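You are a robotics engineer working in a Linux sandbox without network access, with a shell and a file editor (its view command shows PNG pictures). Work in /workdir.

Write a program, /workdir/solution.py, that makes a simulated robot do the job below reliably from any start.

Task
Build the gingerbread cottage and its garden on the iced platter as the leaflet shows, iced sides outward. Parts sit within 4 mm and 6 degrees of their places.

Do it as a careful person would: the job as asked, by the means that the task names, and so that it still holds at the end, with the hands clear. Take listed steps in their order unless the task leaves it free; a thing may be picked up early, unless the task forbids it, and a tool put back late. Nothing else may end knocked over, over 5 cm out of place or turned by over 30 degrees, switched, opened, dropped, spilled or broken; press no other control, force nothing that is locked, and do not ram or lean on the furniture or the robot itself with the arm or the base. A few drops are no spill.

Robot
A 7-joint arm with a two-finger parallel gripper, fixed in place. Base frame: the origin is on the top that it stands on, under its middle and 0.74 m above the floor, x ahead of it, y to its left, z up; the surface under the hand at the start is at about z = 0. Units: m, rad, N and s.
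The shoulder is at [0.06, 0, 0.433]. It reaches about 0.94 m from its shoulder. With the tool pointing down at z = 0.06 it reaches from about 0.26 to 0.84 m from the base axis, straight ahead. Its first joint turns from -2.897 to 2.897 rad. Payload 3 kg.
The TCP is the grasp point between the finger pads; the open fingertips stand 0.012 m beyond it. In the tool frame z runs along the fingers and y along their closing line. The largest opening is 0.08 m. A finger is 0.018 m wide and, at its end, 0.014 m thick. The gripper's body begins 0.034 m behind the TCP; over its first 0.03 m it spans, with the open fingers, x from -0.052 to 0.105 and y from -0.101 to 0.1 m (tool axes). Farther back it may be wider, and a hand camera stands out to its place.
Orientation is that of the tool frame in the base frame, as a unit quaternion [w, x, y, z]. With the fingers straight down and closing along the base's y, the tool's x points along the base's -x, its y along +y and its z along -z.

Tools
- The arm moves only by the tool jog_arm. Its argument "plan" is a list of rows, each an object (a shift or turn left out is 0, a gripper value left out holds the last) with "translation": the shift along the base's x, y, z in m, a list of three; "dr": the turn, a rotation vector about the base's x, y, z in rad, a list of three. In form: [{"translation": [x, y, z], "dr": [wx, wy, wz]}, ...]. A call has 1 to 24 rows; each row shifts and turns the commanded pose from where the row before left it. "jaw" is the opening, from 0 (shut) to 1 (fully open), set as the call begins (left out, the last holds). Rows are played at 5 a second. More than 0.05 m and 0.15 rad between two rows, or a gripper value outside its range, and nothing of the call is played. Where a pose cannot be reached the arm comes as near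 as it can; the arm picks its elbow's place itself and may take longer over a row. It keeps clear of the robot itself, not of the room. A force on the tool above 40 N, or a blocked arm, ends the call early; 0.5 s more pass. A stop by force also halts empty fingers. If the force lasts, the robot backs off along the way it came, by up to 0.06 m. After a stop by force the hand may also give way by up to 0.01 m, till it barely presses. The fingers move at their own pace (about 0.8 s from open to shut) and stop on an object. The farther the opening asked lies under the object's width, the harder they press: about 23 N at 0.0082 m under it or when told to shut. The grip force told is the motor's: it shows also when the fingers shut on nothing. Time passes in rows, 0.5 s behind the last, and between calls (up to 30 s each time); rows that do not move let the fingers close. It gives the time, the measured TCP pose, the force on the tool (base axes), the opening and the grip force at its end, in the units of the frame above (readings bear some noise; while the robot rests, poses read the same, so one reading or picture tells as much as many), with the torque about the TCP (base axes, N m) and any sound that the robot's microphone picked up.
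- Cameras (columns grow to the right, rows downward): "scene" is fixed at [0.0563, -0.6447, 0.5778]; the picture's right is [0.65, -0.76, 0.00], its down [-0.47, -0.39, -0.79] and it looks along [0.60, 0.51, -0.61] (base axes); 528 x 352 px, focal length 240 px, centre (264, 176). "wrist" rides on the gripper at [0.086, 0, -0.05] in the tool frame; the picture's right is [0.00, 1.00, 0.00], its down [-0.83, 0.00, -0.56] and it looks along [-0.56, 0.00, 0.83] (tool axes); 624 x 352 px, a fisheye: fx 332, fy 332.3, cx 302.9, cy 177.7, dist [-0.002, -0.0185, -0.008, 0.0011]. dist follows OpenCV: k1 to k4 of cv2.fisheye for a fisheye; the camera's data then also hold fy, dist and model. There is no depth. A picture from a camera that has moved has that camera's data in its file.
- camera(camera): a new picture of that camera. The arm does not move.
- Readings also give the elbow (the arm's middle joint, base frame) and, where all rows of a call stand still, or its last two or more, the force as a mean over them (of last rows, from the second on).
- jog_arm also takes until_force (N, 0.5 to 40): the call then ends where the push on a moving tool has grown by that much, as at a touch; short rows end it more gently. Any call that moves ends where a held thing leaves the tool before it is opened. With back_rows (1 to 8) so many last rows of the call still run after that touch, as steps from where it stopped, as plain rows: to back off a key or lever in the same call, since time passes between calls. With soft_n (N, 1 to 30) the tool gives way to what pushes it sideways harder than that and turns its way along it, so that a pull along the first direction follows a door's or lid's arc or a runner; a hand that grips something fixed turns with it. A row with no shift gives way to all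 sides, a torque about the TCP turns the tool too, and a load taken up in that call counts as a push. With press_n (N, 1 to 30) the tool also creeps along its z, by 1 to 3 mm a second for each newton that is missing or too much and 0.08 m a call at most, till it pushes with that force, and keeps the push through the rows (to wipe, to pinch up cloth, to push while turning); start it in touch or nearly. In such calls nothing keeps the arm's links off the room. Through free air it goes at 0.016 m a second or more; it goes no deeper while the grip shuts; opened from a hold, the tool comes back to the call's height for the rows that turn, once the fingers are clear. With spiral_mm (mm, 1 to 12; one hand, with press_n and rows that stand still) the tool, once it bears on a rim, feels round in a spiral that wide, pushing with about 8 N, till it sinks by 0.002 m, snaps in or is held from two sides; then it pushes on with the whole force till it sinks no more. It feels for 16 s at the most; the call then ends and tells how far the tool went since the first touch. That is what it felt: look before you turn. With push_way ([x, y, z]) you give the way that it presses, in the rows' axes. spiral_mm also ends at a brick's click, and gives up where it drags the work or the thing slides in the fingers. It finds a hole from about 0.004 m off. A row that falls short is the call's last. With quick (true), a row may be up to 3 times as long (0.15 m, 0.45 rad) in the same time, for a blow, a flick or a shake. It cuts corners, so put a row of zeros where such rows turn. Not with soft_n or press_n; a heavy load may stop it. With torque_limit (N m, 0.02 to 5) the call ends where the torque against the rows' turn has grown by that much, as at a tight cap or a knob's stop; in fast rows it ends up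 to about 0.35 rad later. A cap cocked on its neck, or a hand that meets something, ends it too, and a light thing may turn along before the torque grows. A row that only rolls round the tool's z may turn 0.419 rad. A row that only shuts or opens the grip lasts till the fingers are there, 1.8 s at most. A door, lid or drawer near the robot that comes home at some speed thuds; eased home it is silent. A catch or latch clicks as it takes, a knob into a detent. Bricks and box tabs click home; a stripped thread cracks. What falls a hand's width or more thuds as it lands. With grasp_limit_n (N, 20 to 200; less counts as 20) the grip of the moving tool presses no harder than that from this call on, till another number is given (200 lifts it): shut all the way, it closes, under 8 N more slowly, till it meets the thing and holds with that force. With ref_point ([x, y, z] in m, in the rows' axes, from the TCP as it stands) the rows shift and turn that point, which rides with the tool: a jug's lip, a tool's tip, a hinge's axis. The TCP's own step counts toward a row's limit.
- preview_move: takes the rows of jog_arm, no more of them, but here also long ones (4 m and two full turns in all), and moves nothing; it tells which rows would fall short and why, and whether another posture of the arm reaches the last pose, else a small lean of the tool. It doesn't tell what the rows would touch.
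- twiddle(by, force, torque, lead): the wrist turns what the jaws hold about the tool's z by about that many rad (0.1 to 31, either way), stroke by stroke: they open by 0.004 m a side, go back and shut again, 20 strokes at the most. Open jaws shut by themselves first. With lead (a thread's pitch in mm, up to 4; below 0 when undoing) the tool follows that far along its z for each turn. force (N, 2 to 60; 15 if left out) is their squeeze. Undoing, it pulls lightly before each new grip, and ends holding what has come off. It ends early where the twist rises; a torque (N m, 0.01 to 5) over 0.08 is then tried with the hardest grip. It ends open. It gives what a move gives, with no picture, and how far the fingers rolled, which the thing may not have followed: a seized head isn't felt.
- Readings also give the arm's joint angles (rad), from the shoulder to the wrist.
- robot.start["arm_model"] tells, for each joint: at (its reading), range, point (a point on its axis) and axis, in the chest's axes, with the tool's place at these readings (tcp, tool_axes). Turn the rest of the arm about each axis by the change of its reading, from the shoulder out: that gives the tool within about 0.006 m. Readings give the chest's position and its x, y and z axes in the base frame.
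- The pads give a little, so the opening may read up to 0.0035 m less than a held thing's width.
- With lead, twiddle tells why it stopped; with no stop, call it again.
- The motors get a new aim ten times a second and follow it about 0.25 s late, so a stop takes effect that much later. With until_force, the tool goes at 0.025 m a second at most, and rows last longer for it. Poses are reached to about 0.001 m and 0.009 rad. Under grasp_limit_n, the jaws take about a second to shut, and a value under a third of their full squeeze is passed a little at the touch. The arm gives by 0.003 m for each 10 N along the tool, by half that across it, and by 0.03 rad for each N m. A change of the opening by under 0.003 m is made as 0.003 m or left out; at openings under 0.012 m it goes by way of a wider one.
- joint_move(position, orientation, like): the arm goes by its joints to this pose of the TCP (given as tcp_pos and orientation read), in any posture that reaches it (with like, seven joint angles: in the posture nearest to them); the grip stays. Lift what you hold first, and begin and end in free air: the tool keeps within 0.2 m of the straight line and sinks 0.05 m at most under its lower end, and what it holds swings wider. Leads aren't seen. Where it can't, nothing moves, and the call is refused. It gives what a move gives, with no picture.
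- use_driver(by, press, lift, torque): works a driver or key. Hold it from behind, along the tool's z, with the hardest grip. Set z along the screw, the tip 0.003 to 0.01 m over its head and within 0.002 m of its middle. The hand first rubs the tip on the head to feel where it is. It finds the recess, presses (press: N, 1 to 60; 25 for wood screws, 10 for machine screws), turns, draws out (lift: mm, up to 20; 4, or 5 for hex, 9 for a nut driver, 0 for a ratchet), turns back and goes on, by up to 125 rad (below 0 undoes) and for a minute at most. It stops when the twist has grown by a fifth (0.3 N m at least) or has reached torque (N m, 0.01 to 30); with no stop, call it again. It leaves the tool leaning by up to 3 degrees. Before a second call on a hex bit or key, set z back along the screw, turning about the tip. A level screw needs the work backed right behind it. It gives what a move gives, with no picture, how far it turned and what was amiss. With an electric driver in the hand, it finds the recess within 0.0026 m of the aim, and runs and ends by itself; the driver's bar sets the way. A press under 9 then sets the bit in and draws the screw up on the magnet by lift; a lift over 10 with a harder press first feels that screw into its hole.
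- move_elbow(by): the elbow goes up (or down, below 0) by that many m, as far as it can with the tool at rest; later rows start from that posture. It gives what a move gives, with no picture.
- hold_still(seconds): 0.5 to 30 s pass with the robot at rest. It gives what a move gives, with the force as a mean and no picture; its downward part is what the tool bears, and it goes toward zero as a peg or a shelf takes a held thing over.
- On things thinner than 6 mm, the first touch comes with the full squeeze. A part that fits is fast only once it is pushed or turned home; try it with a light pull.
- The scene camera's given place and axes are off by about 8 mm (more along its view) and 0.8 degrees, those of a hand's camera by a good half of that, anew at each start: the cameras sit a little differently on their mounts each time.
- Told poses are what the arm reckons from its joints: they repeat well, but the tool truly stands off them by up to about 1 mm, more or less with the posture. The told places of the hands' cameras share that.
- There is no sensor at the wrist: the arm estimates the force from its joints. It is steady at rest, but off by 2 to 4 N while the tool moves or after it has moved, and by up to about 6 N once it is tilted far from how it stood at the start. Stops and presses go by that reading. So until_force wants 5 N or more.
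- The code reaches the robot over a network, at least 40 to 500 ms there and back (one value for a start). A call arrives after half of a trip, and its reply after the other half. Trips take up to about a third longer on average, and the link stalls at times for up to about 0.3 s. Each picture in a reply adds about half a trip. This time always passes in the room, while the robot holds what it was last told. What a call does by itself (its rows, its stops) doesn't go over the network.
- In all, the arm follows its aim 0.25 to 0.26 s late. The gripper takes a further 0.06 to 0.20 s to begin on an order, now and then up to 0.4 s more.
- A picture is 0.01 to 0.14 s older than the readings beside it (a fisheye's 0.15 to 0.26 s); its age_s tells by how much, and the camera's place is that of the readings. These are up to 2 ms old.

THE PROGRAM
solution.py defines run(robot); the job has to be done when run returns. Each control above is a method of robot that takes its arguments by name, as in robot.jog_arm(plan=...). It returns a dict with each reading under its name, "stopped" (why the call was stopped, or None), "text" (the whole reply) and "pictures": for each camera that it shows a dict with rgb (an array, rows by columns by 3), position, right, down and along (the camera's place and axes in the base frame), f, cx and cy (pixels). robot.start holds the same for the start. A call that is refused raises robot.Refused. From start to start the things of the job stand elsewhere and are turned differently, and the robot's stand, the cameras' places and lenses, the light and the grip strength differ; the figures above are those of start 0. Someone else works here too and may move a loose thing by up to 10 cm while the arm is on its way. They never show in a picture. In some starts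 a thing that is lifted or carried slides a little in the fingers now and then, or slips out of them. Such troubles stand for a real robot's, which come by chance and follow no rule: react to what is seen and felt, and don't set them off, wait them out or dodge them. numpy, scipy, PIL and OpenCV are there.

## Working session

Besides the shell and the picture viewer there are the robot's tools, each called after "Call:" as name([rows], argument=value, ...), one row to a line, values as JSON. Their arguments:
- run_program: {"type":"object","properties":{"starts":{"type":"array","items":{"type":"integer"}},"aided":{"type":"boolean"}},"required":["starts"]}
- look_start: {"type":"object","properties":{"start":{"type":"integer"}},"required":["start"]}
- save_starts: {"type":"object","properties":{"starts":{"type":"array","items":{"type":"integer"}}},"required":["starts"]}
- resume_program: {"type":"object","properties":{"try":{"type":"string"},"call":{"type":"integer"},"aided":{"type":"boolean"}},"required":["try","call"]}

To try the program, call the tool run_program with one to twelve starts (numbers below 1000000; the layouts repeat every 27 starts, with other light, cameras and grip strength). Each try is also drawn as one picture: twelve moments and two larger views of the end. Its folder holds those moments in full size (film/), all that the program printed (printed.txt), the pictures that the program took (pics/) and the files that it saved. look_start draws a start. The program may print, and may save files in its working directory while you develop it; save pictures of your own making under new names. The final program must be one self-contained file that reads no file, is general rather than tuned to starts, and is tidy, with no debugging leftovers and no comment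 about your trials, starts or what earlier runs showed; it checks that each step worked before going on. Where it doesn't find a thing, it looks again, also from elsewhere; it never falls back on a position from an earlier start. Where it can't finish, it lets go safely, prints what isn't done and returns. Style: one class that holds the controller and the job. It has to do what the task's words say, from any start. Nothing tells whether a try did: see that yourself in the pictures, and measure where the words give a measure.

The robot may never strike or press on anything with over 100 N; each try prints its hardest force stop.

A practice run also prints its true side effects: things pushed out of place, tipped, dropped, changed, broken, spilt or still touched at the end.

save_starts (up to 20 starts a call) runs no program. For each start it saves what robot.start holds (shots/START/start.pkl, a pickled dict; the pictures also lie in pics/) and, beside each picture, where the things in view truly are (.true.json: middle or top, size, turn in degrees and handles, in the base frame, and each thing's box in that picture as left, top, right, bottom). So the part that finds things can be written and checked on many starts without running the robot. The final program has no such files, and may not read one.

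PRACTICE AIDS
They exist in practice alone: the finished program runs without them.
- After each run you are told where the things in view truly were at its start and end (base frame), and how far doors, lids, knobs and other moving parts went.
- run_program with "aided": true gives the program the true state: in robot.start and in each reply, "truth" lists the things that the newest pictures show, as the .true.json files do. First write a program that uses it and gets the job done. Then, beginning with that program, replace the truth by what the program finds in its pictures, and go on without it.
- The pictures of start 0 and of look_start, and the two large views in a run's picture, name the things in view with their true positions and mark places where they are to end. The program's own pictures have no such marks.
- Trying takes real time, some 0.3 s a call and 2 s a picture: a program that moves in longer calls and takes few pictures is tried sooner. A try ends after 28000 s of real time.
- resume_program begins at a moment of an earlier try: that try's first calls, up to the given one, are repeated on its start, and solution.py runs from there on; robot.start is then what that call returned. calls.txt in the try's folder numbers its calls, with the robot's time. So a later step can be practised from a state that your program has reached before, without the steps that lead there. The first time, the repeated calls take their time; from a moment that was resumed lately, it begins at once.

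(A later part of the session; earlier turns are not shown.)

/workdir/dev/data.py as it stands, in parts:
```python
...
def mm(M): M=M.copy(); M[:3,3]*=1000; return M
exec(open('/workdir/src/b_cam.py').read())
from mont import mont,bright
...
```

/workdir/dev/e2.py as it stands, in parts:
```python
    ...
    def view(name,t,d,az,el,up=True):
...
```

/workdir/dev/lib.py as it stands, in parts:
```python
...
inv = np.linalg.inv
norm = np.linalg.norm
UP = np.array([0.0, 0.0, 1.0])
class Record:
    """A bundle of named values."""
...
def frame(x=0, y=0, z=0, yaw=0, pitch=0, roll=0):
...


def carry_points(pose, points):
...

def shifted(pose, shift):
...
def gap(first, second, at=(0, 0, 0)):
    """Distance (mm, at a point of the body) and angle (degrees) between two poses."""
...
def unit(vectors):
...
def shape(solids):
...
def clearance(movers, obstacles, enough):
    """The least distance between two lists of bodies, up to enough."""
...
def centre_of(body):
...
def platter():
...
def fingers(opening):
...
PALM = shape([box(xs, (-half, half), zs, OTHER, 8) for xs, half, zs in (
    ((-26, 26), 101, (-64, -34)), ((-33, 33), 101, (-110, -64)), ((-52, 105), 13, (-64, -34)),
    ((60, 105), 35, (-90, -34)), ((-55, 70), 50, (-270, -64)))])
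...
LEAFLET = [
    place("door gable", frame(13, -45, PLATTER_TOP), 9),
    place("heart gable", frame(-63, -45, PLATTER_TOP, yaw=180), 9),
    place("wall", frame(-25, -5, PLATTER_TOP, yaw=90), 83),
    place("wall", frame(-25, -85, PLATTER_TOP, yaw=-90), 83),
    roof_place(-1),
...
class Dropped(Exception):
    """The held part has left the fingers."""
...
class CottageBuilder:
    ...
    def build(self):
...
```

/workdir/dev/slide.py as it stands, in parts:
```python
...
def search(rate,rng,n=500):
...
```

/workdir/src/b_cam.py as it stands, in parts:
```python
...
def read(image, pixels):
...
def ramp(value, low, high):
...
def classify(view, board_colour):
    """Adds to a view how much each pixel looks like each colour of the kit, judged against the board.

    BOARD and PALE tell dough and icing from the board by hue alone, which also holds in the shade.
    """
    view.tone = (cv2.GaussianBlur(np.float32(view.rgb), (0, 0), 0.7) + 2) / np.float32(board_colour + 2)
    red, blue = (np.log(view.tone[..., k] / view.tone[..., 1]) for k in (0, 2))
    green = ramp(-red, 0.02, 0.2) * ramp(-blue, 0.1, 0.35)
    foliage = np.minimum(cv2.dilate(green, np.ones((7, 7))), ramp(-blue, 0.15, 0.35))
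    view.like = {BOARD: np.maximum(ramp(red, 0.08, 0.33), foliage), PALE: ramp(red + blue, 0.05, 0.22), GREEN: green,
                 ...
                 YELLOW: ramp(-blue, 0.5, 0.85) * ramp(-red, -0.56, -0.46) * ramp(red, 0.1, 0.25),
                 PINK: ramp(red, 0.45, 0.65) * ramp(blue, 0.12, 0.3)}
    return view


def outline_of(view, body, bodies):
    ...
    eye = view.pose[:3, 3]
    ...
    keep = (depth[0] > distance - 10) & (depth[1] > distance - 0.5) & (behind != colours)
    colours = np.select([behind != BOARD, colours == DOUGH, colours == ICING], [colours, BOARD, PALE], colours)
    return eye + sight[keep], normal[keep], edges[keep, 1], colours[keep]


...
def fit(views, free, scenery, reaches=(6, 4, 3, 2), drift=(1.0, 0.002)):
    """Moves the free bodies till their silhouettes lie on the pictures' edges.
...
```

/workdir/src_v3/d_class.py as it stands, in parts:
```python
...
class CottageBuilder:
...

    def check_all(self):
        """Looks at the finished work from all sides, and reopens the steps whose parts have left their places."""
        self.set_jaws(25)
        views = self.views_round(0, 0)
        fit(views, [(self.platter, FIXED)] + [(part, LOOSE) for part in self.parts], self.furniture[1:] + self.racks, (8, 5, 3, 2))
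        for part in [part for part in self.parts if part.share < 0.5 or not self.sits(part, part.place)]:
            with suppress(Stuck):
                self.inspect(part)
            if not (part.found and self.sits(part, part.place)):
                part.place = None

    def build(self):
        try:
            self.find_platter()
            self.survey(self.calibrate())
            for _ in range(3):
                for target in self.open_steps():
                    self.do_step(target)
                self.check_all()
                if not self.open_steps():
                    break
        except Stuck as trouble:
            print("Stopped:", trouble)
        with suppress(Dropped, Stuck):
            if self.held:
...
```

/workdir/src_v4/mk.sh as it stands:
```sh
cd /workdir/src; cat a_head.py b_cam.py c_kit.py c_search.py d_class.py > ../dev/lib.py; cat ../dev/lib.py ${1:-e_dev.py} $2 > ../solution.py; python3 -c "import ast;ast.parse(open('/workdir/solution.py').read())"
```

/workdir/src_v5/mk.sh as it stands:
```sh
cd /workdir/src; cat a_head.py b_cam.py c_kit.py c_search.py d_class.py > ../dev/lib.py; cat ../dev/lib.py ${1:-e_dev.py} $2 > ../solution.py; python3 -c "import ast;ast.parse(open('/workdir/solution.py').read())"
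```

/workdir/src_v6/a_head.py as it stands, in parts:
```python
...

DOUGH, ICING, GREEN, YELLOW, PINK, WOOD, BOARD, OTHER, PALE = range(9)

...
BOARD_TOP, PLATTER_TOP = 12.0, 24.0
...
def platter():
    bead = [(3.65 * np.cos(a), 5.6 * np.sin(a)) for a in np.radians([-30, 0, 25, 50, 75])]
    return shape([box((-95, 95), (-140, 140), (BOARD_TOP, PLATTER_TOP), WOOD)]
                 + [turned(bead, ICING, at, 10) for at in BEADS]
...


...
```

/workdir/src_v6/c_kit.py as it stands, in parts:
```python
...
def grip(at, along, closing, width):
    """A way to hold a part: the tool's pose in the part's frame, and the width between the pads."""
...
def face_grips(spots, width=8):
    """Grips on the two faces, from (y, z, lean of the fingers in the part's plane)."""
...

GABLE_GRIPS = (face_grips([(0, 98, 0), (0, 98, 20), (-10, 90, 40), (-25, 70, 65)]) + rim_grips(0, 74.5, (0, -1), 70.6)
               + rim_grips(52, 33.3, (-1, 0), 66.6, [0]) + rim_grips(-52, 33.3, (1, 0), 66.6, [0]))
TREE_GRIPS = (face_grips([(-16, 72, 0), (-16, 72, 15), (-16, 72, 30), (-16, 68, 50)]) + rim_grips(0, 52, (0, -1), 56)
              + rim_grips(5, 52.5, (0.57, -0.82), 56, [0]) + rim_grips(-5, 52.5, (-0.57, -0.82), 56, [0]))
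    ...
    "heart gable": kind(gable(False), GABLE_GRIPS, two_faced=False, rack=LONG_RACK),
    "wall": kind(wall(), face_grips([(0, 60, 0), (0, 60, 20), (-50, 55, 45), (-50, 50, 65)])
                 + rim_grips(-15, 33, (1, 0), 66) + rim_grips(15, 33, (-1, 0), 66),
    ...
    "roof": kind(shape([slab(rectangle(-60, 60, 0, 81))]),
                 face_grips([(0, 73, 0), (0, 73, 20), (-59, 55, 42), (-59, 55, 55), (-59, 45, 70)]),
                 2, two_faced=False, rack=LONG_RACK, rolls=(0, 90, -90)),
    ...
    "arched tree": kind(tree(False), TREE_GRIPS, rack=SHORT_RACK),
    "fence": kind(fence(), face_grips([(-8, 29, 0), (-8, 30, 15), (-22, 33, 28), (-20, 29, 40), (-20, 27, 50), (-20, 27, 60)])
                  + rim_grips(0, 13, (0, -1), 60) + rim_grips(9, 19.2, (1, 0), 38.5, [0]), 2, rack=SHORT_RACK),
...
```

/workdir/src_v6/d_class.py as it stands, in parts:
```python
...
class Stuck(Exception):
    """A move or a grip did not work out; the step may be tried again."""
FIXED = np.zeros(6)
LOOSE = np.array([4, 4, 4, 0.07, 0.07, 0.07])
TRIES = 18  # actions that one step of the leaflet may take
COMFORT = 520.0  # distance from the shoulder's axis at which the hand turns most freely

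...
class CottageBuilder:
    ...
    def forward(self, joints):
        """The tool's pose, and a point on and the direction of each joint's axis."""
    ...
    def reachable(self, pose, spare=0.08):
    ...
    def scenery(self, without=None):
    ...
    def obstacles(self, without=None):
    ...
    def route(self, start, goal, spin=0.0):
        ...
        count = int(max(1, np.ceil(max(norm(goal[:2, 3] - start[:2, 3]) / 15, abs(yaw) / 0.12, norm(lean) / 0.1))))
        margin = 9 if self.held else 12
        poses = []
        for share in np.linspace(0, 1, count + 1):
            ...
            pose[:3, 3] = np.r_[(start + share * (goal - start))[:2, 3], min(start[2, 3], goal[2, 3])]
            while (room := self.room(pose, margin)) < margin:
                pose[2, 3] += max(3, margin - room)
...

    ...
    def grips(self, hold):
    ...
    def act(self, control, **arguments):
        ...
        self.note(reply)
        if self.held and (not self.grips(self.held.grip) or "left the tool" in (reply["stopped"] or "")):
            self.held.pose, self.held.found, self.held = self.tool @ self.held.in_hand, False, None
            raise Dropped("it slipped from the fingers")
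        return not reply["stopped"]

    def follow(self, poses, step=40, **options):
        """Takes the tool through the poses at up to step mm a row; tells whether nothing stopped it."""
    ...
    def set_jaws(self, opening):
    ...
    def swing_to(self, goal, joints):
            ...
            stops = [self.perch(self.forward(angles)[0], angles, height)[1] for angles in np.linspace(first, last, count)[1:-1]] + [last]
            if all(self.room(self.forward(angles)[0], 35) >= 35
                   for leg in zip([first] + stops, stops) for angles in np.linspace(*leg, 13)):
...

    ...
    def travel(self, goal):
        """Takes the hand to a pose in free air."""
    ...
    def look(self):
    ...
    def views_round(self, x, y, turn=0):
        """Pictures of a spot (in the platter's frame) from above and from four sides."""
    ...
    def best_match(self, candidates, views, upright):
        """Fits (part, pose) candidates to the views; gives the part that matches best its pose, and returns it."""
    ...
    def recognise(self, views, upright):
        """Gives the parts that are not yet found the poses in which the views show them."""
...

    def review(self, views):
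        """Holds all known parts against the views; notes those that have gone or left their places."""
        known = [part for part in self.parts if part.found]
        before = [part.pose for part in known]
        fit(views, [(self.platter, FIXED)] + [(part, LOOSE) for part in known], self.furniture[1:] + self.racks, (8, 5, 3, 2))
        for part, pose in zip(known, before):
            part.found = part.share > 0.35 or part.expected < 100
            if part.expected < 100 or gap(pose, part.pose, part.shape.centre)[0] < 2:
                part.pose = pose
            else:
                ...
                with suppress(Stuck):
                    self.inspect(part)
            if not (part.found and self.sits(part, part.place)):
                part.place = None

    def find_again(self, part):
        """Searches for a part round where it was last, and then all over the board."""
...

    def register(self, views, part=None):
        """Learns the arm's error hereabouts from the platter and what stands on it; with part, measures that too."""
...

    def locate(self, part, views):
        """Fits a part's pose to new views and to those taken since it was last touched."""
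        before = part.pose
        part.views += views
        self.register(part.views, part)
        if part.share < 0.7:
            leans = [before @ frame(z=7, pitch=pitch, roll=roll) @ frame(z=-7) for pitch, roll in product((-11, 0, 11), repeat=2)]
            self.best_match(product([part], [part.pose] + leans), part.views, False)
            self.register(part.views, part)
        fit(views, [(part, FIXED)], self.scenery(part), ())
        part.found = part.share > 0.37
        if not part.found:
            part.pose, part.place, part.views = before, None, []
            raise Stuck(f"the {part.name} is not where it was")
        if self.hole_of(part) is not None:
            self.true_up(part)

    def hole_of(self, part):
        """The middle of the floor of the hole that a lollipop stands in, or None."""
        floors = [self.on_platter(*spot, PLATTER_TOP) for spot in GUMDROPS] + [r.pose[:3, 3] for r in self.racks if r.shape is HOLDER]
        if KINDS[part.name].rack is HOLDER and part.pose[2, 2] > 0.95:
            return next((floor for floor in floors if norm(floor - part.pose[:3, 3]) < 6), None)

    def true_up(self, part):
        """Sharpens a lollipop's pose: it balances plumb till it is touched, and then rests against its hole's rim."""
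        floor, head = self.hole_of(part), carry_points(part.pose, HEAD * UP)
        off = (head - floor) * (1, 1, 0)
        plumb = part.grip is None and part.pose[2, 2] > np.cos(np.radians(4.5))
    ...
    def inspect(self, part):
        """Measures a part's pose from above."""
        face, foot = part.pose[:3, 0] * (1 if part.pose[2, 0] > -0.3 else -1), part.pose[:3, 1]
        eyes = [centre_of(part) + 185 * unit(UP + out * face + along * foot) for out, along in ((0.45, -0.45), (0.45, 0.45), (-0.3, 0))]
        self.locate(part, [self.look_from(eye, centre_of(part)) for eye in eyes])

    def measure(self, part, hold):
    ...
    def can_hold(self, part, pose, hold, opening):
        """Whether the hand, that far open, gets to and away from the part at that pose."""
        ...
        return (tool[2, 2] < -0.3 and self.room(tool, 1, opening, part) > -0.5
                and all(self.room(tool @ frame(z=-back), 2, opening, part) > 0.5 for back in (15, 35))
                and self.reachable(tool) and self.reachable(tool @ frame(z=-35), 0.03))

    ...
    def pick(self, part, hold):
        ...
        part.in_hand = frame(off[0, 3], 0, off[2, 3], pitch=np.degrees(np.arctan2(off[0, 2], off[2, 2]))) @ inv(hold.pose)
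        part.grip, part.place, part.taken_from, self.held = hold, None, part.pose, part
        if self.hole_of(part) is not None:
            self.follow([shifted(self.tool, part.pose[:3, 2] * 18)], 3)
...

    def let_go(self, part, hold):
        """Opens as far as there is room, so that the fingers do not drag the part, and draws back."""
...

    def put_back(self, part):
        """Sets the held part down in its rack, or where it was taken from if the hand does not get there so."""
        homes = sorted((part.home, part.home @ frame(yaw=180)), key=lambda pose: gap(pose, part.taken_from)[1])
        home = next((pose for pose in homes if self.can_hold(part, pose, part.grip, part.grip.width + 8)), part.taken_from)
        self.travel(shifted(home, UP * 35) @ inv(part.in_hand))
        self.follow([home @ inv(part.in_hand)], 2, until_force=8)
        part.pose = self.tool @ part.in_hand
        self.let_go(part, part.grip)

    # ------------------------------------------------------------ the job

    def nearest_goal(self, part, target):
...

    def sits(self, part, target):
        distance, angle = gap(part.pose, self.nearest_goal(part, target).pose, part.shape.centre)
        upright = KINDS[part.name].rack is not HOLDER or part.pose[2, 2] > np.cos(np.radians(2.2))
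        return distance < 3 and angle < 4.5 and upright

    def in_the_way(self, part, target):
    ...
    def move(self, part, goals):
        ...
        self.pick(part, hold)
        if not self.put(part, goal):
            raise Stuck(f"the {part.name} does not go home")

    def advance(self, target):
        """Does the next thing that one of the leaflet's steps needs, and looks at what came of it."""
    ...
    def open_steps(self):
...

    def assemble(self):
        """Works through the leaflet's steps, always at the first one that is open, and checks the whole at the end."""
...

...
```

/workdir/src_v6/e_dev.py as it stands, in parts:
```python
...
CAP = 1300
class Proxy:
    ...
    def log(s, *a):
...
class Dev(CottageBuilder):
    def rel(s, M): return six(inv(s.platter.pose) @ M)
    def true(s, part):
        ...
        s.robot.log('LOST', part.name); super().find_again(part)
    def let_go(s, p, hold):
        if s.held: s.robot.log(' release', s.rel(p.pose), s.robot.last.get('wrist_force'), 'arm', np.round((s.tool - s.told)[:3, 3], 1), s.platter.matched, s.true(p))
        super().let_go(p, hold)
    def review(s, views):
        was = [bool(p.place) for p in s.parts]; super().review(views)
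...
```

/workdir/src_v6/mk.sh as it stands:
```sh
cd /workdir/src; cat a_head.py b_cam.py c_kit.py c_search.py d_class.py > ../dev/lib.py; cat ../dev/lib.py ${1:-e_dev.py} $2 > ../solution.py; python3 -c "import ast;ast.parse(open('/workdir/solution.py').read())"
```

View /workdir/v.png

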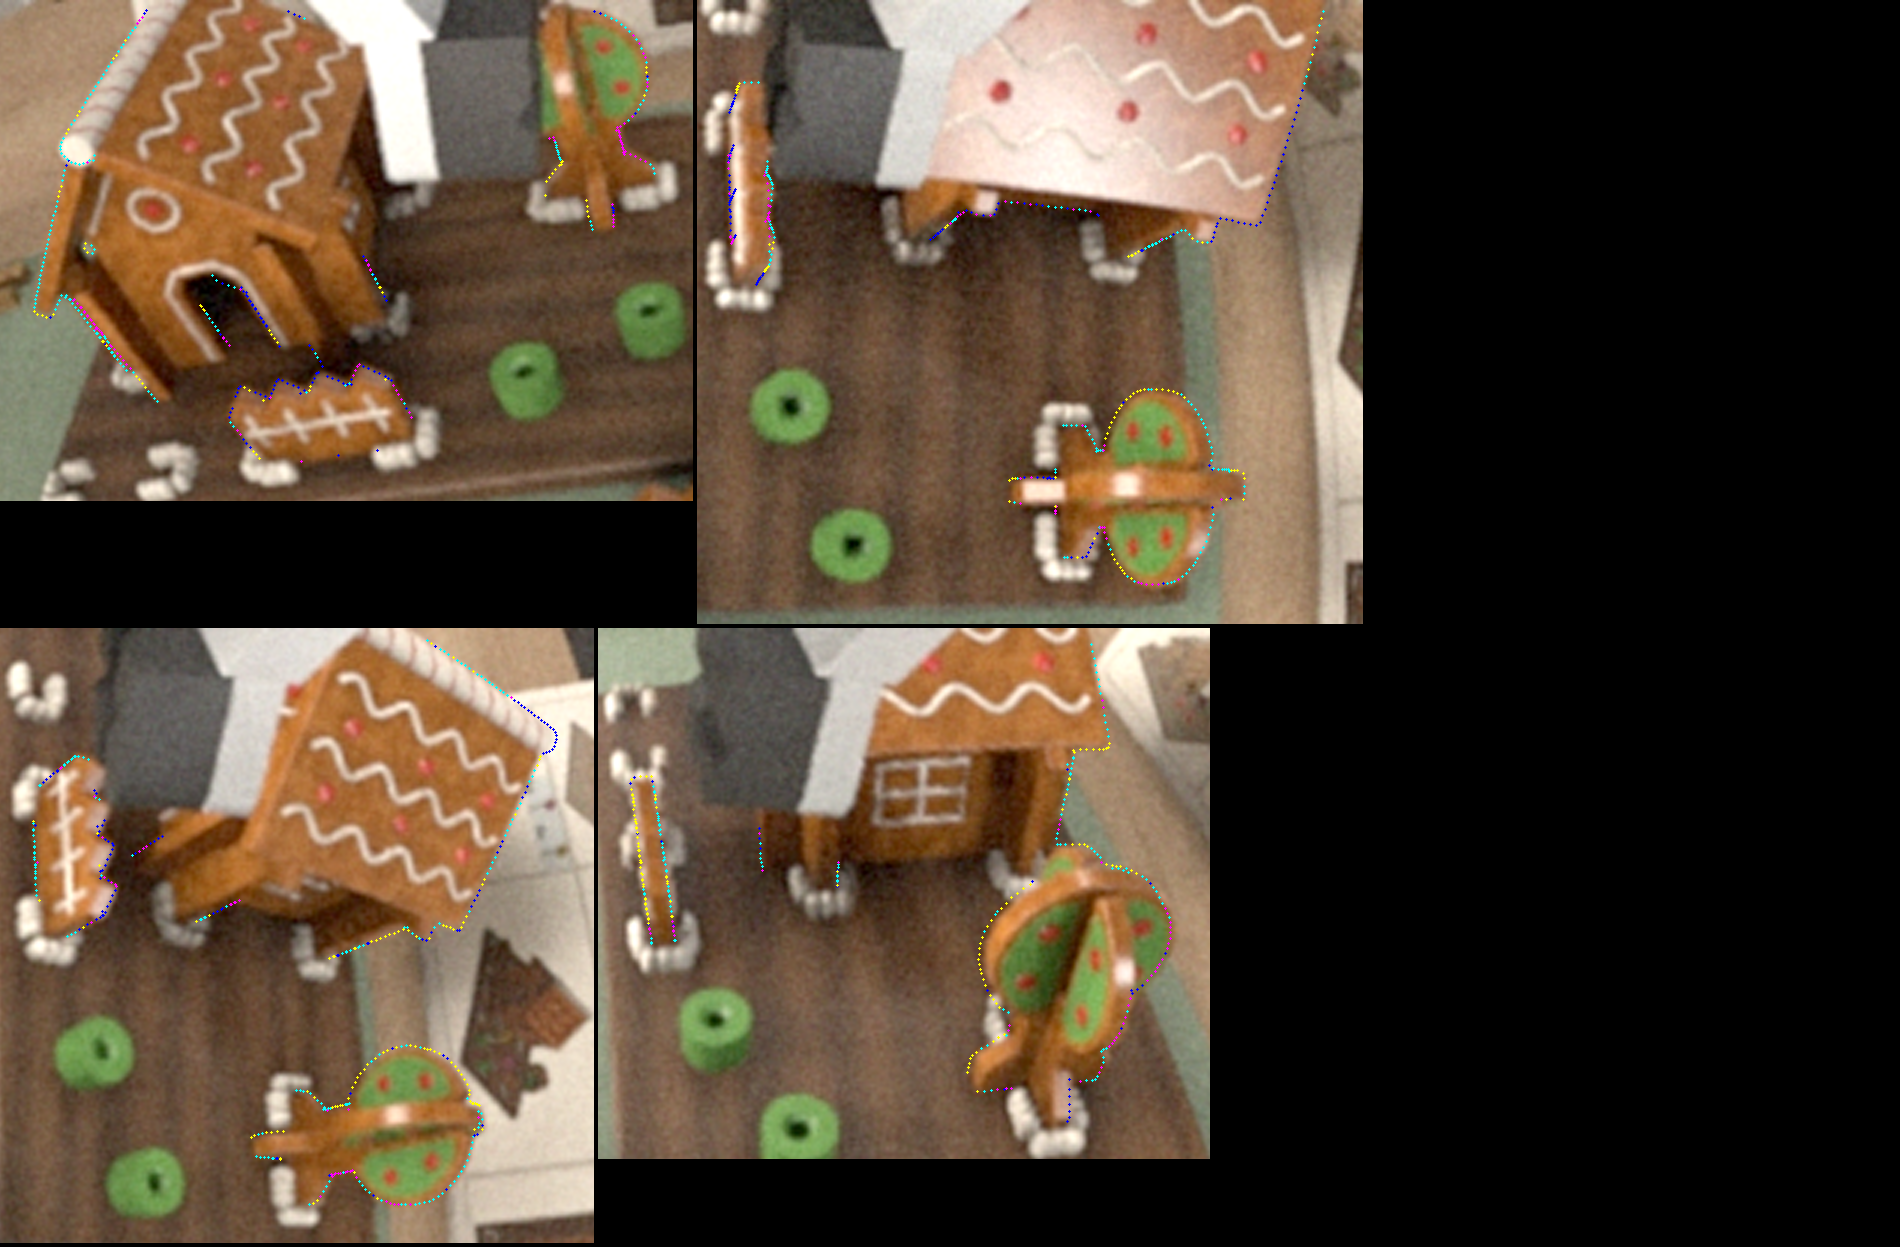

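```bash
cd /workdir; export OMP_NUM_THREADS=1; python3 - <<'EOF'
s=open('src/a_head.py').read()
s=s.replace("DOUGH, ICING, GREEN, YELLOW, PINK, WOOD, BOARD, OTHER, PALE = range(9)","DOUGH, ICING, GREEN, YELLOW, PINK, WOOD, WALNUT, BOARD, OTHER, PALE = range(10)")
s=s.replace("(BOARD_TOP, PLATTER_TOP), WOOD)]","(BOARD_TOP, PLATTER_TOP), WALNUT)]")
open('src/a_head.py','w').write(s)
s=open('src/b_cam.py').read()
s=s.replace("""                 PINK: ramp(red, 0.45, 0.65) * ramp(blue, 0.12, 0.3)}
""","""                 PINK: ramp(red, 0.45, 0.65) * ramp(blue, 0.12, 0.3)}
    view.like[WALNUT] = (view.like[DOUGH] + ramp(np.log(view.tone[..., 0]), -1.0, 0.4) * 1.6) / 2
""")
s=s.replace("""    colours = np.select([behind != BOARD, colours == DOUGH, colours == ICING], [colours, BOARD, PALE], colours)
""","""    colours = np.select([(colours == DOUGH) & np.isin(behind, (BOARD, WALNUT)), (colours == ICING) & (behind == BOARD)], [behind, PALE], colours)
""")
open('src/b_cam.py','w').write(s)
EOF
sh src/mk.sh; cd dev; python3 t56.py 030_start119 10 356 490 | grep -v "^   "; sed -i 's/-1.0, 0.4) \* 1.6) \/ 2/-1.6, 0.6) * 2.8) \/ 2/' ../src/b_cam.py; sh ../src/mk.sh; python3 t56.py 030_start119 10 356 490 | grep -v "^   "
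```

```text
362 door:0.57/280 hear:0.68/76 wall:0.77/65 wall:0.38/42 roof:0.71/124 roof:0.53/203 cand:0.83/245 fork:0.68/368 arch:0.57/268 fenc:0.67/581 fenc:0.84/873 yell:0.73/119 pink:0.71/125 1.0
377 door:0.70/416 hear:0.80/92 wall:0.75/127 wall:0.79/106 roof:0.71/272 roof:0.70/313 cand:0.78/441 fork:0.58/220 arch:0.55/277 fenc:0.67/528 fenc:0.81/599 yell:0.54/112 pink:0.52/123 1.1
396 door:0.30/144 hear:0.43/162 wall:0.81/159 wall:0.60/105 roof:0.39/28 roof:0.51/268 cand:0.53/169 fork:0.56/428 arch:0.47/313 fenc:0.68/470 fenc:0.66/509 yell:0.00/0 pink:0.00/0 1.1
413 door:0.52/171 hear:0.76/153 wall:0.75/155 wall:0.85/62 roof:0.83/296 roof:0.71/441 cand:0.87/522 fork:0.54/175 arch:0.49/318 fenc:0.68/472 fenc:0.90/579 yell:0.58/57 pink:0.71/59 1.1
427 door:0.47/200 hear:0.64/81 wall:0.63/57 wall:0.61/18 roof:0.31/68 roof:0.31/29 cand:0.84/45 fork:0.66/167 arch:0.46/74 fenc:0.71/228 fenc:0.85/578 yell:0.70/188 pink:0.71/201 0.6
443 door:0.29/136 hear:0.53/182 wall:0.55/159 wall:0.66/175 roof:0.62/219 roof:0.68/333 cand:0.75/363 fork:0.47/247 arch:0.42/330 fenc:0.64/214 fenc:0.78/294 yell:0.68/112 pink:0.57/121 1.1
362 door:0.61/280 hear:0.70/76 wall:0.83/65 wall:0.40/42 roof:0.73/124 roof:0.54/203 cand:0.83/245 fork:0.68/368 arch:0.56/268 fenc:0.67/581 fenc:0.84/873 yell:0.73/119 pink:0.72/125 1.0
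377 door:0.70/416 hear:0.80/92 wall:0.87/127 wall:0.79/106 roof:0.70/272 roof:0.70/313 cand:0.78/441 fork:0.59/220 arch:0.57/277 fenc:0.68/528 fenc:0.82/599 yell:0.54/112 pink:0.53/123 1.1
396 door:0.36/144 hear:0.46/162 wall:0.87/159 wall:0.60/105 roof:0.39/28 roof:0.52/268 cand:0.52/169 fork:0.56/428 arch:0.46/313 fenc:0.71/470 fenc:0.65/509 yell:0.00/0 pink:0.00/0 1.1
413 door:0.53/171 hear:0.76/152 wall:0.77/154 wall:0.87/62 roof:0.84/296 roof:0.71/441 cand:0.86/522 fork:0.55/175 arch:0.49/318 fenc:0.68/471 fenc:0.90/578 yell:0.58/57 pink:0.71/59 1.2
427 door:0.49/200 hear:0.63/81 wall:0.75/57 wall:0.61/18 roof:0.32/68 roof:0.31/29 cand:0.82/45 fork:0.67/167 arch:0.49/74 fenc:0.72/228 fenc:0.85/578 yell:0.70/188 pink:0.71/201 0.7
443 door:0.33/136 hear:0.54/182 wall:0.58/159 wall:0.65/173 roof:0.62/219 roof:0.68/333 cand:0.75/363 fork:0.49/247 arch:0.43/330 fenc:0.66/214 fenc:0.78/294 yell:0.68/112 pink:0.57/121 1.2
```

```bash
cd /workdir/dev; export OMP_NUM_THREADS=1; python3 t50.py 2>&1 | cut -c1-150; cat ../src/x6.py
```

```text
== 030_start131
118 8 tcp [  0. 250.  72.] op 26.2/0 part [  0. 250.  45.] in [ 0. -0. 27.] 90.0 0 
119 3 tcp [  0. 250.  72.] op 7.5/19 part [  0. 250.  45.] in [ 0. -0. 27.] 90.0 0 
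120 5 tcp [  1. 250.  88.] op 7.5/18 part [  1. 250.  61.] in [ 0.  0. 27.] 90.0 0 
121 24 tcp [-13. 102. 110.] op 6.6/25 part [-4. 86. 72.] in [19. -1. 38.] -65.0 3 
122 20 tcp [-22.  -6. 178.] op 6.6/25 part [-43.  -6. 140.] in [20. -0. 38.] -180.0 2 
124 3 tcp [-26.  -6. 172.] op 6.6/25 part [-46.  -7. 133.] in [20. -1. 39.] -180.0 1 
125 24 tcp [-26.  -6. 158.] op 6.6/24 part [-46.  -5. 120.] in [20.  1. 38.] -180.0 3 stopped in row 7: the force on the tool 
== 030_start110
180 8 tcp [  80. -285.   84.] op 26.0/0 part [  80. -285.   53.] in [ 0. -0. 31.] 90.0 0 
181 3 tcp [  80. -285.   85.] op 7.3/21 part [  80. -285.   53.] in [ 0. -0. 32.] 89.0 0 
182 5 tcp [  80. -285.  101.] op 7.0/21 part [  80. -285.   68.] in [ 0.  0. 33.] 89.0 0 
183 24 tcp [  24. -169.  168.] op 6.5/19 part [  29. -137.  128.] in [-28.  -1.  44.] -129.0 22 
184 20 tcp [  -2. -113.  181.] op 0.0/28 part [  13. -146.   29.] in [ 37. -85. 126.] -170.0 78 stopped in row 11: the held thing left t
185 3 tcp [  -3. -113.  200.] op 0.0/28 part [  13. -146.   29.] in [ 36. -96. 142.] -170.0 78 
== 030_start117
88 9 tcp [ -85. -285.  110.] op 26.2/0 part [ -85. -285.   71.] in [ 0.  0. 39.] 90.0 0 
89 3 tcp [ -85. -285.  110.] op 7.4/19 part [ -85. -285.   71.] in [-0.  0. 39.] 90.0 0 
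90 5 tcp [ -85. -285.  126.] op 7.4/19 part [ -85. -285.   73.] in [-0. -0. 53.] 90.0 0 
91 24 tcp [ -78. -211.  133.] op 0.0/0 part [ -71. -278.   70.] in [-44. -51.  63.] 90.0 16 stopped in row 10: the held thing left t
92 8 tcp [ -78. -211.  201.] op 0.0/0 part [ -71. -278.   70.] in [-44. -51. 131.] 90.0 15 
== 030_start108
114 9 tcp [ -0. 249.  71.] op 25.6/0 part [  0. 250.  45.] in [ 1.  0. 26.] 90.0 0 
115 3 tcp [ -0. 250.  72.] op 7.0/22 part [  0. 250.  45.] in [ 1.  1. 27.] 91.0 0 
116 5 tcp [  0. 249.  87.] op 7.0/22 part [  0. 250.  60.] in [ 1. -0. 27.] 90.0 0 
117 24 tcp [-11. 128. 110.] op 0.0/0 part [  6. 182.  27.] in [-19. -53.  83.] -18.0 90 stopped in row 20: the held thing left t
118 10 tcp [-11. 127. 199.] op 0.0/0 part [  6. 182.  27.] in [-19. -54. 172.] -18.0 90 
== 030_start119
353 9 tcp [160. 293.  44.] op 25.8/0 part [160. 315.  31.] in [13.  0. 22.] 90.0 0 
354 3 tcp [160. 293.  44.] op 7.6/20 part [160. 315.  31.] in [13.  0. 22.] 90.0 0 
355 5 tcp [160. 293.  62.] op 7.6/21 part [160. 314.  49.] in [13. -0. 21.] 90.0 0 
356 24 tcp [117.  86.  74.] op 0.0/29 part [124. 142.  31.] in [30.  7. 65.] 90.0 0 stopped in row 16: the held thing left t
357 14 tcp [117.  86. 200.] op 0.0/29 part [124. 142.  31.] in [-29.   6. 176.] 90.0 0 
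== 030_start109
158 3 tcp [ 79. 250.  73.] op 6.0/19 part [ 79. 250.  45.] in [ 0. -0. 28.] 90.0 0 
159 5 tcp [ 80. 249.  89.] op 6.0/19 part [ 80. 250.  61.] in [ 1.  0. 28.] 90.0 0 
160 24 tcp [ -2. -17. 214.] op 6.0/18 part [ -2. -17. 186.] in [ 0. -0. 28.] 19.0 0 
161 8 tcp [-24. -87. 179.] op 6.0/19 part [-23. -87. 151.] in [ 1. -0. 28.] 1.0 0 
163 3 tcp [-25. -85. 170.] op 6.0/19 part [-25. -85. 142.] in [ 0. -0. 28.] 1.0 0 
164 24 tcp [-25. -85. 101.] op 6.0/18 part [-25. -85.  69.] in [-0.  0. 32.] 1.0 0 
165 3 tcp [-25. -84.  95.] op 6.0/19 part [-25. -84.  63.] in [ 0. -1. 32.] 1.0 0 
== 030_start112
212 8 tcp [ 160. -344.   65.] op 25.6/0 part [ 160. -285.   53.] in [36. -1. 49.] 45.0 0 
213 3 tcp [ 160. -345.   65.] op 7.2/21 part [ 160. -285.   53.] in [36. -1. 49.] 45.0 0 
214 5 tcp [ 160. -345.   82.] op 7.2/21 part [ 160. -285.   70.] in [36. -0. 49.] 45.0 0 
215 24 tcp [ 60. -81. 202.] op 7.2/21 part [ 35. -45. 166.] in [-4.  0. 57.] 109.0 37 
216 8 tcp [ 35. -12. 143.] op 7.2/21 part [  0.  21. 111.] in [-5.  0. 57.] 126.0 46 

class Dropper(Dev):
    todrop=None
    def put(s, part, goal):
        s.armed = s.todrop is not None and part.name == s.todrop
        try: return super().put(part, goal)
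        finally: s.armed=False
    def follow(s, poses, step=40, **o):
        if getattr(s,'armed',False) and s.held and len(poses)>4:
            s.armed=False; s.todrop=None; cut=int(s.r2.integers(0,len(poses)-2))
            super().follow(poses[:cut+1], step); h,s.held=s.held,None
            s.robot.log('DROPPING',h.name,cut,len(poses),s.rel(s.tool@h.in_hand))
            super().follow(poses[cut+1:cut+4], step, jaw=(s.opening+6)/80); s.held=h
            super().follow([], jaw=0)
        return super().follow(poses, step, **o)
def run(robot):
    global TRIES
    np.set_printoptions(suppress=True, linewidth=200); P = Proxy(robot); b = Dropper(P); TRIES=9; ALL=list(LEAFLET); res=[]
    b.find_platter(); b.calibrate(); nominal(b); b.r2=np.random.default_rng(int(abs(b.mount[0,3])*1e5))
    for group in GROUPS:
        for k in group:
            target=ALL[k]; b.todrop=None if target.name=='roof' else target.name; n0=P.n; ok=False
            for _ in range(TRIES if 'lolli' not in target.name else 6):
                try: b.advance(target)
                except (Stuck,Dropped) as e:
                    if 'no grip' in str(e) or 'not found' in str(e): break
                except BaseException: P.log(traceback.format_exc()); break
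                ok=any(p.place is target or ('lolli' in p.name and p.name==target.name and p.found and b.leans_in(p,target)) for p in b.parts)
                if ok: break
            res.append(f'{k}:{"ok" if ok else "FAIL"}({P.n-n0})'); P.log('RESULT',res[-1])
            if not ok:
                with suppress(Stuck,Dropped):
                    if b.held: b.put_back(b.held)
                b.held=None; b.parts=[p for p in b.parts if p.found]
                for p in b.parts:
                    if p.name==target.name and not p.place and gap(p.pose,p.home)[0]>10: p.name0=p.name; b.racks.append(Record(shape=p.shape,pose=p.pose)); b.parts.remove(p); break
                break
    print(' '.join(res))
GROUPS=[range(7),(7,8),(9,),(10,),(11,),(12,)]
```

```bash
cd /workdir; python3 - <<'EOF'
import re
def sub(f,a,b,n=1):
    s=open(f).read(); assert s.count(a)>=1,(f,a); open(f,'w').write(s.replace(a,b) if n==0 else s.replace(a,b,n))
def method(name,text):
    s=open('src/d_class.py').read(); m=re.search(r'    def %s\(self.*?(?=\n    def |\n    # ---|\n    @property|\Z)'%name,s,re.S); assert m,name
    open('src/d_class.py','w').write(s[:m.start()]+text.strip('\n')+'\n'+s[m.end():])
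D='src/d_class.py'
sub('src/b_cam.py',"(view.like[DOUGH] + ramp(np.log(view.tone[..., 0]), -1.6, 0.6) * 2.8) / 2","view.like[DOUGH] / 2 + 1.4 * ramp(np.log(view.tone[..., 0]), -1.6, 0.6)")
sub('src/b_cam.py',"    BOARD and PALE tell dough and icing from the board by hue alone, which also holds in the shade.\n",
"    BOARD and PALE tell dough and icing from the board by hue alone, which also holds in the shade;\n    WALNUT tells dough from the dark platter by brightness too, which also holds where it gleams.\n")
K='src/c_kit.py'
sub(K,"face_grips([(0, 98, 0), (0, 98, 20),","face_grips([(0, 92, 0), (0, 98, 20),")
sub(K,"face_grips([(-16, 72, 0), (-16, 72, 15),","face_grips([(-16, 64, 0), (-16, 72, 0), (-16, 72, 15),")
sub(K,"face_grips([(0, 60, 0), (0, 60, 20),","face_grips([(0, 45, 0), (0, 58.5, 0), (0, 60, 0), (0, 60, 20),")
sub(K,"face_grips([(0, 73, 0), (0, 73, 20),","face_grips([(0, 58, 0), (0, 66, 0), (0, 73, 0), (0, 73, 20),")
sub(K,"face_grips([(-8, 29, 0), (-8, 30, 15),","face_grips([(0, 25, 0), (-8, 30, 15),")
sub(D,'TRIES = 18  # actions that one step of the leaflet may take\n','TRIES = 16  # actions that one step of the leaflet may take\nPATIENCE = 4  # how often the same trouble may come up in one step\nBACK = 45.0  # how far the hand draws back to be clear of a part\nSAG = 16.0  # room kept under a carried part, in case it slides in the fingers\n')
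method('room','''
    def room(self, tool, enough, opening=None, without=None, laden=False):
        """How far the hand at that pose (if laden, with what it holds) is from everything else, up to enough."""
        movers = [Record(shape=fingers(round(min(80, opening or self.opening))), pose=tool), Record(shape=PALM, pose=tool)]
        if laden and self.held:
            movers += [Record(shape=self.held.shape, pose=shifted(tool @ self.held.in_hand, -UP * sag)) for sag in (0, SAG)]
        return clearance(movers, self.obstacles(without), enough)
''')
sub(D,"        margin = 9 if self.held else 12\n","        margin = 12 if not self.held else 30 if self.held.slid else 9\n")
sub(D,"while (room := self.room(pose, margin)) < margin:","while (room := self.room(pose, margin, laden=True)) < margin:")
sub(D,"if all(self.room(self.forward(angles)[0], 35) >= 35","if all(self.room(self.forward(angles)[0], 35, laden=True) >= 35")
sub(D,'''if self.held and (not self.grips(self.held.grip) or "left the tool" in (reply["stopped"] or "")):
            self.held.pose, self.held.found, self.held = self.tool @ self.held.in_hand, False, None
''','''if self.held and not self.grips(self.held.grip):
            part, self.held = self.held, None
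            back = (part.taken_from - self.tool)[:3, 3]
            part.pose, part.found = shifted(self.tool @ part.in_hand, back * min(1, 55 / norm(back))), False
''')
method('review','''
    def review(self, views):
        """Holds all known parts against the views, and looks closer at those that do not match."""
        known = [part for part in self.parts if part.found]
        fit(views, [(body, FIXED) for body in [self.platter] + known], self.furniture[1:] + self.racks, (5, 3, 2))
        for part in [part for part in known if part.expected > 100 and part.share < 0.3]:
            with suppress(Stuck):
                self.inspect(part)
''')
method('find_again','''
    def spot_of(self, part):
        return carry_points(inv(self.platter.pose), centre_of(part))[:2]

    def find_again(self, part):
        """Searches for a part round where it was last, and then all over the board."""
        self.follow([shifted(self.tool, UP * max(0, 200 - self.tool[2, 3]))], 10)
        self.set_jaws(25)
        last = np.zeros(2) if part.pose is None else self.spot_of(part)
        turn = self.rng.uniform(0, 90)
        for spot in sorted([last, (40, 0), (40, 280), (40, -280), (-150, 0)], key=lambda spot: norm(last - spot)):
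            views = self.views_round(*spot, turn)
            self.review(views)
            if fresh := self.recognise(views, False):
                views += self.views_round(*self.spot_of(fresh[0]), turn + 90)
                for glimpsed in fresh:
                    glimpsed.found = False
                self.recognise(views, False)
            if part.found:
                return
        raise Stuck(f"the {part.name} was not found")
''')
method('locate','''
    def locate(self, part, views):
        """Fits a part's pose to new views and to those taken since it was last touched.

        One that was set at its place is only taken to have left it if another pose matches clearly better.
        """
        before = part.pose
        part.views += views
        self.register(part.views, part)
        if part.share < 0.7:
            guesses = [frame(z=7, pitch=pitch, roll=roll) @ frame(z=-7) for pitch, roll in product((-11, 0, 11), repeat=2)]
            guesses += [frame(y=y) for y in (-18, -9, 9, 18)]
            self.best_match(product([part], [part.pose] + [before @ guess for guess in guesses]), part.views, False)
            self.register(part.views, part)
        stayed = Record(shape=part.shape, pose=before)
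        for body in (stayed, part):
            fit(views, [(body, FIXED)], self.scenery(part), ())
        if part.place and part.matched * part.share <= 1.6 * stayed.matched * stayed.share and stayed.share > 0.22:
            part.pose = before
        elif part.share < 0.37:
            part.pose, part.found, part.place, part.views = before, False, None, []
            raise Stuck(f"the {part.name} is not where it was")
        elif self.hole_of(part) is not None:
            self.true_up(part)
        if part.place and not self.sits(part, part.place):
            part.place = None
''')
sub(D,'''        eyes = [centre_of(part) + 185 * unit(UP + out * face + along * foot) for out, along in ((0.45, -0.45), (0.45, 0.45), (-0.3, 0))]
''','''        eyes = [centre_of(part) + 185 * unit(UP + out * face + along * foot) for out, along in ((0.45, -0.45), (0.45, 0.45), (-0.3, 0))]
        part.views = []
''')
sub(D,'''for back in (15, 35))
                and self.reachable(tool) and self.reachable(tool @ frame(z=-35), 0.03))''','''for back in (15, 30, BACK))
                and self.reachable(tool) and self.reachable(tool @ frame(z=-BACK), 0.03))''')
sub(D,"frame(z=-35)","frame(z=-BACK)",0)
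sub(D,'''        part.grip, part.place, part.taken_from, self.held = hold, None, part.pose, part
''','''        part.grip, part.place, part.taken_from, part.slid, self.held = hold, None, part.pose, False, part
        part.as_taken = self.look()
''')
method('put','''
    def has_slid(self, part, view):
        return False

    def put(self, part, goal):
        """Lowers the held part into the goal, feeling for the way in where it catches, and lets go of it."""
        landing = goal.pose @ frame(*goal.above)
        across = landing[:3, 0]
        first, second = (np.cross(goal.way, across), across)[::1 if part.grip.by_faces else -1]
        first = landing[:3, 1] if goal.above.any() else first
        nudges = [first * k for k in (0, 1.2, -1.2, 2.4, -2.4)] + [second * k for k in (1.2, -1.2)]

        def tool(height, nudge=0.0):
            return shifted(landing, goal.way * height + nudge) @ inv(part.in_hand)

        height = goal.depth + SAG + 8
        self.travel(tool(height))
        for count, nudge in enumerate(nudges):
            if count < 2:
                view = self.look()
                part.slid = self.has_slid(part, view)
                if part.slid:
                    break
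                self.register([view])
            self.follow([tool(height, nudge)], 5)
            if height < 15 or self.follow([tool(10, nudge)], 3, until_force=10):
                self.follow([tool(0, nudge)], 2, until_force=10)
            height = (self.tool - tool(0))[:3, 3] @ goal.way
            if height < (2.5 if goal.depth < 12 else 7):
                return self.settle(part, goal)
            part.slid = height > goal.depth + 3
            if part.slid:
                break
            height += 4
            self.follow([tool(height, nudge)], 2)
        self.follow([shifted(self.tool, goal.way * max(0, goal.depth + SAG + 8 - height))], 4)
        raise Stuck(f"the {part.name} slid in the fingers" if part.slid else f"the {part.name} does not go home")

    def settle(self, part, goal):
        """Lets go of a part that has got to its goal."""
        if goal.above.any():
            self.follow([goal.pose @ inv(part.in_hand)], 1, until_force=6)
        part.pose = self.tool @ part.in_hand
        if self.hole_of(part) is not None:
            self.balance(part, shifted(goal.pose @ inv(part.in_hand), UP * max(0, (part.pose - goal.pose)[2, 3] - 1)))
        self.let_go(part, part.grip)

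    def balance(self, part, seat):
        """Presses a lollipop on the floor of its hole and eases the grip, so that it stays upright.

        One that leaned when it was taken is first trued against the hole's wall, and left standing there.
        """
        aside = seat[:3, 0] * 1.6 * (part.taken_from[2, 2] < 0.999)
        if aside.any():
            self.follow([shifted(seat, 2 * UP - 1.6 * aside)], 1)
            self.follow([shifted(seat, 2 * UP + aside)], 1)
        self.follow([shifted(seat, aside - 1.2 * UP)], 1)
        self.held = None
        self.follow([], jaw=(self.opening + 2.8) / 80)
        self.follow([])
''')
sub(D,"aside = seat[:3, 0] * 1.6 *","aside = part.pose[:3, 1] * 1.6 *")
method('put_back','''
    def put_back(self, part):
        """Sets the held part down in its rack, or where it was taken from if the hand does not get there so."""
        homes = sorted((part.home, part.home @ frame(yaw=180)), key=lambda pose: gap(pose, part.taken_from)[1])
        home = next((pose for pose in homes if self.can_hold(part, pose, part.grip, part.grip.width + 8)), part.taken_from)
        self.travel(shifted(home, UP * 55) @ inv(part.in_hand))
        self.follow([home @ inv(part.in_hand)], 2, until_force=10)
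        part.pose, part.found = home, not part.slid
        self.let_go(part, part.grip)
''')
method('sits','''
    def sits(self, part, target):
        distance, angle = gap(part.pose, self.nearest_goal(part, target).pose, part.shape.centre)
        return distance < 3 and angle < 4.5
''')
sub(D,'''        if not self.put(part, goal):
            raise Stuck(f"the {part.name} does not go home")
''','''        self.put(part, goal)
''')
sub(D,'''        self.inspect(part)
        if self.sits(part, target):
            part.place, part.views = target, []
''','''        part.place = target if self.sits(part, target) else None
        self.inspect(part)
''')
method('assemble','''
    def check_all(self):
        self.set_jaws(25)
        self.review(self.views_round(0, 0))
        for part in self.parts:
            if part.place and self.hole_of(part) is not None:
                self.inspect(part)

    def assemble(self):
        """Works through the leaflet's steps, always at the first one that is open, and checks the whole at the end."""
        tries, troubles = Counter(), Counter()
        while steps := self.open_steps():
            tries[steps[0]] += 1
            if tries[steps[0]] > TRIES:
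                raise Stuck(f"the {steps[0].name} does not stay at its place")
            try:
                self.advance(steps[0])
                if not self.open_steps():
                    self.check_all()
            except (Dropped, Stuck) as trouble:
                troubles[steps[0], str(trouble)] += 1
                if troubles[steps[0], str(trouble)] == PATIENCE:
                    raise Stuck(str(trouble)) from trouble
''')
sub('src/e_dev.py',"""    def let_go(s, p, hold):
        if s.held: s.robot.log(' release', s.rel(p.pose), s.robot.last.get('wrist_force'), 'arm', np.round((s.tool - s.told)[:3, 3], 1), s.platter.matched, s.true(p))
        super().let_go(p, hold)
""","""    def settle(s, p, goal):
        s.robot.log(' release', s.rel(s.tool @ p.in_hand), 'arm', np.round((s.tool - s.told)[:3, 3], 1), s.platter.matched, round(s.platter.share, 2), s.true(p))
        super().settle(p, goal)
""")
EOF
sh src/mk.sh; cat dev/t41.py; cd dev; OMP_NUM_THREADS=1 python3 t41.py 2>&1 | cut -c1-250
```

```text
exec(open('rp.py').read())
for run in ('029_start4','029_start1','029_start22','029_start11','029_start0'):
    C=load(run); del C[40:]; b=rebuild(C); print(run)
    for n in range(13):
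        nominal(b,n); tg=LEAFLET[n]
        p=min((p for p in b.parts if p.name==tg.name and not p.place),key=lambda p:norm(centre_of(p)[:2])); t=time.time()
        try: h,g=b.plan(p,b.goals(p,tg)); print(' ',p.name[:4],'F' if h.by_faces else 'RIM',*np.round(h.pose[1:3,3]).astype(int),int(round(np.degrees(np.arcsin(h.pose[1,2])))),'ok' if norm((inv(b.platter.pose)@g.pose-tg.pose)[:3,3])<1 else 'VIA',end=';')
        except Stuck: print(p.name,'NOPLAN',end=';')
    print()
029_start4
  door F 0 92 0 ok;  hear F 0 92 0 ok;  wall F 0 58 0 ok;  wall F 0 58 0 ok;  roof F 0 58 0 ok;  roof F -59 55 42 ok;  cand F 0 14 0 ok;  fork F -16 72 0 ok;  arch F -16 72 0 ok;  fenc F -22 33 28 ok;  fenc F -22 33 28 ok;  yell F 0 57 0 ok;  pink F 
029_start1
  door F 0 92 0 ok;  hear F 0 92 0 ok;  wall F 0 58 0 ok;  wall F 0 58 0 ok;  roof F 0 58 0 ok;  roof F -59 55 42 ok;  cand F 0 14 0 ok;  fork F -16 64 0 ok;  arch F -16 64 0 ok;  fenc F -22 33 28 ok;  fenc F -22 33 28 ok;  yell F 0 57 0 ok;  pink F 
029_start22
  door F 0 92 0 ok;  hear F 0 92 0 ok;  wall F 0 58 0 ok;  wall F 0 58 0 ok;  roof F 0 58 0 ok;  roof F -59 55 42 ok;  cand F 0 14 0 ok;  fork F -16 64 0 ok;  arch F -16 64 0 ok;  fenc F -22 33 28 ok;  fenc F -22 33 28 ok;  yell F 0 57 0 ok;  pink F 
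029_start11
  door F 0 92 0 ok;  hear F 0 92 0 ok;  wall F 0 58 0 ok;  wall F 0 58 0 ok;  roof F 0 58 0 ok;  roof F -59 55 42 ok;  cand F 0 14 0 ok;  fork F -16 64 0 ok;  arch F -16 64 0 ok;  fenc F -22 33 28 ok;  fenc F -22 33 28 ok;  yell F 0 57 0 ok;  pink F 
029_start0
  door F 0 92 0 ok;  hear F 0 92 0 ok;  wall F 0 58 0 ok;  wall F 0 58 0 ok;  roof F 0 58 0 ok;  roof F -59 55 42 ok;  cand F 0 14 0 ok;  fork F -16 64 0 ok;  arch F -16 64 0 ok;  fenc F -22 33 28 ok;  fenc F -22 33 28 ok;  yell F 0 57 0 ok;  pink F 
```

```bash
cd /workdir; cat > src/x11.py <<'EOF'

class Dropper(Dev):
    todrop=()
    def put(s, part, goal):
        k=13-len(s.open_steps()); s.armed = k in s.todrop and part.name==LEAFLET[k].name
        if s.armed: s.todrop.remove(k)
        try: return super().put(part, goal)
        finally: s.armed=False
    def follow(s, poses, step=40, **o):
        if getattr(s,'armed',False) and s.held and len(poses)>4:
            s.armed=False; cut=int(s.r2.integers(0,len(poses)-2))
            super().follow(poses[:cut+1], step); h,s.held=s.held,None
            s.robot.log('DROPPING',h.name,cut,len(poses),s.rel(s.tool@h.in_hand))
            super().follow(poses[cut+1:cut+4], step, jaw=(s.opening+6)/80); s.held=h
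            super().follow([], jaw=0)
        return super().follow(poses, step, **o)
    def survey(s, views):
        s.r2=np.random.default_rng(int(abs(s.mount[0,3])*1e5)); s.todrop=[int(k) for k in s.r2.permutation(DROPS)[:NDROP] if s.r2.uniform()<PDROP]; s.robot.log('TODROP',s.todrop)
        super().survey(views)
def run(robot):
    np.set_printoptions(suppress=True, linewidth=200); t = time.time(); P = Proxy(robot); b = Dropper(P)
    try: b.build()
    except BaseException: P.log(traceback.format_exc()); print('EXC')
    P.log('end', round(time.time() - t))
DROPS=[0,1,2,3,6,7,8,9,10,11,12]; NDROP=1; PDROP=.5; CAP=900
EOF
sh src/mk.sh e_dev.py x11.py; cat > dev/sm.sh <<'EOF'
# summary of a batch
for d in /workdir/runs/$1_*; do echo "== $(basename $d) $(tail -1 $d/log.txt | cut -c1-60) $(cat $d/printed.txt | tr '\n' ' ' | cut -c1-110)"; grep -E "TROUBLE|DROPPING|Error|SWING" $d/log.txt | sed -E "s/TROUBLE //; s/Stuck\('the //; s/'\)//; s/Dropped.*/DROP/; s/^\[([0-9]+) [0-9]+\]/\1/; s/ \[.*//" | head -${2:-9} | tr '\n' ';'; echo " lolli: $(grep -c 'plan yellow' $d/log.txt) $(grep -c 'plan pink' $d/log.txt)"; done
EOF
```

```text
(no output)
```

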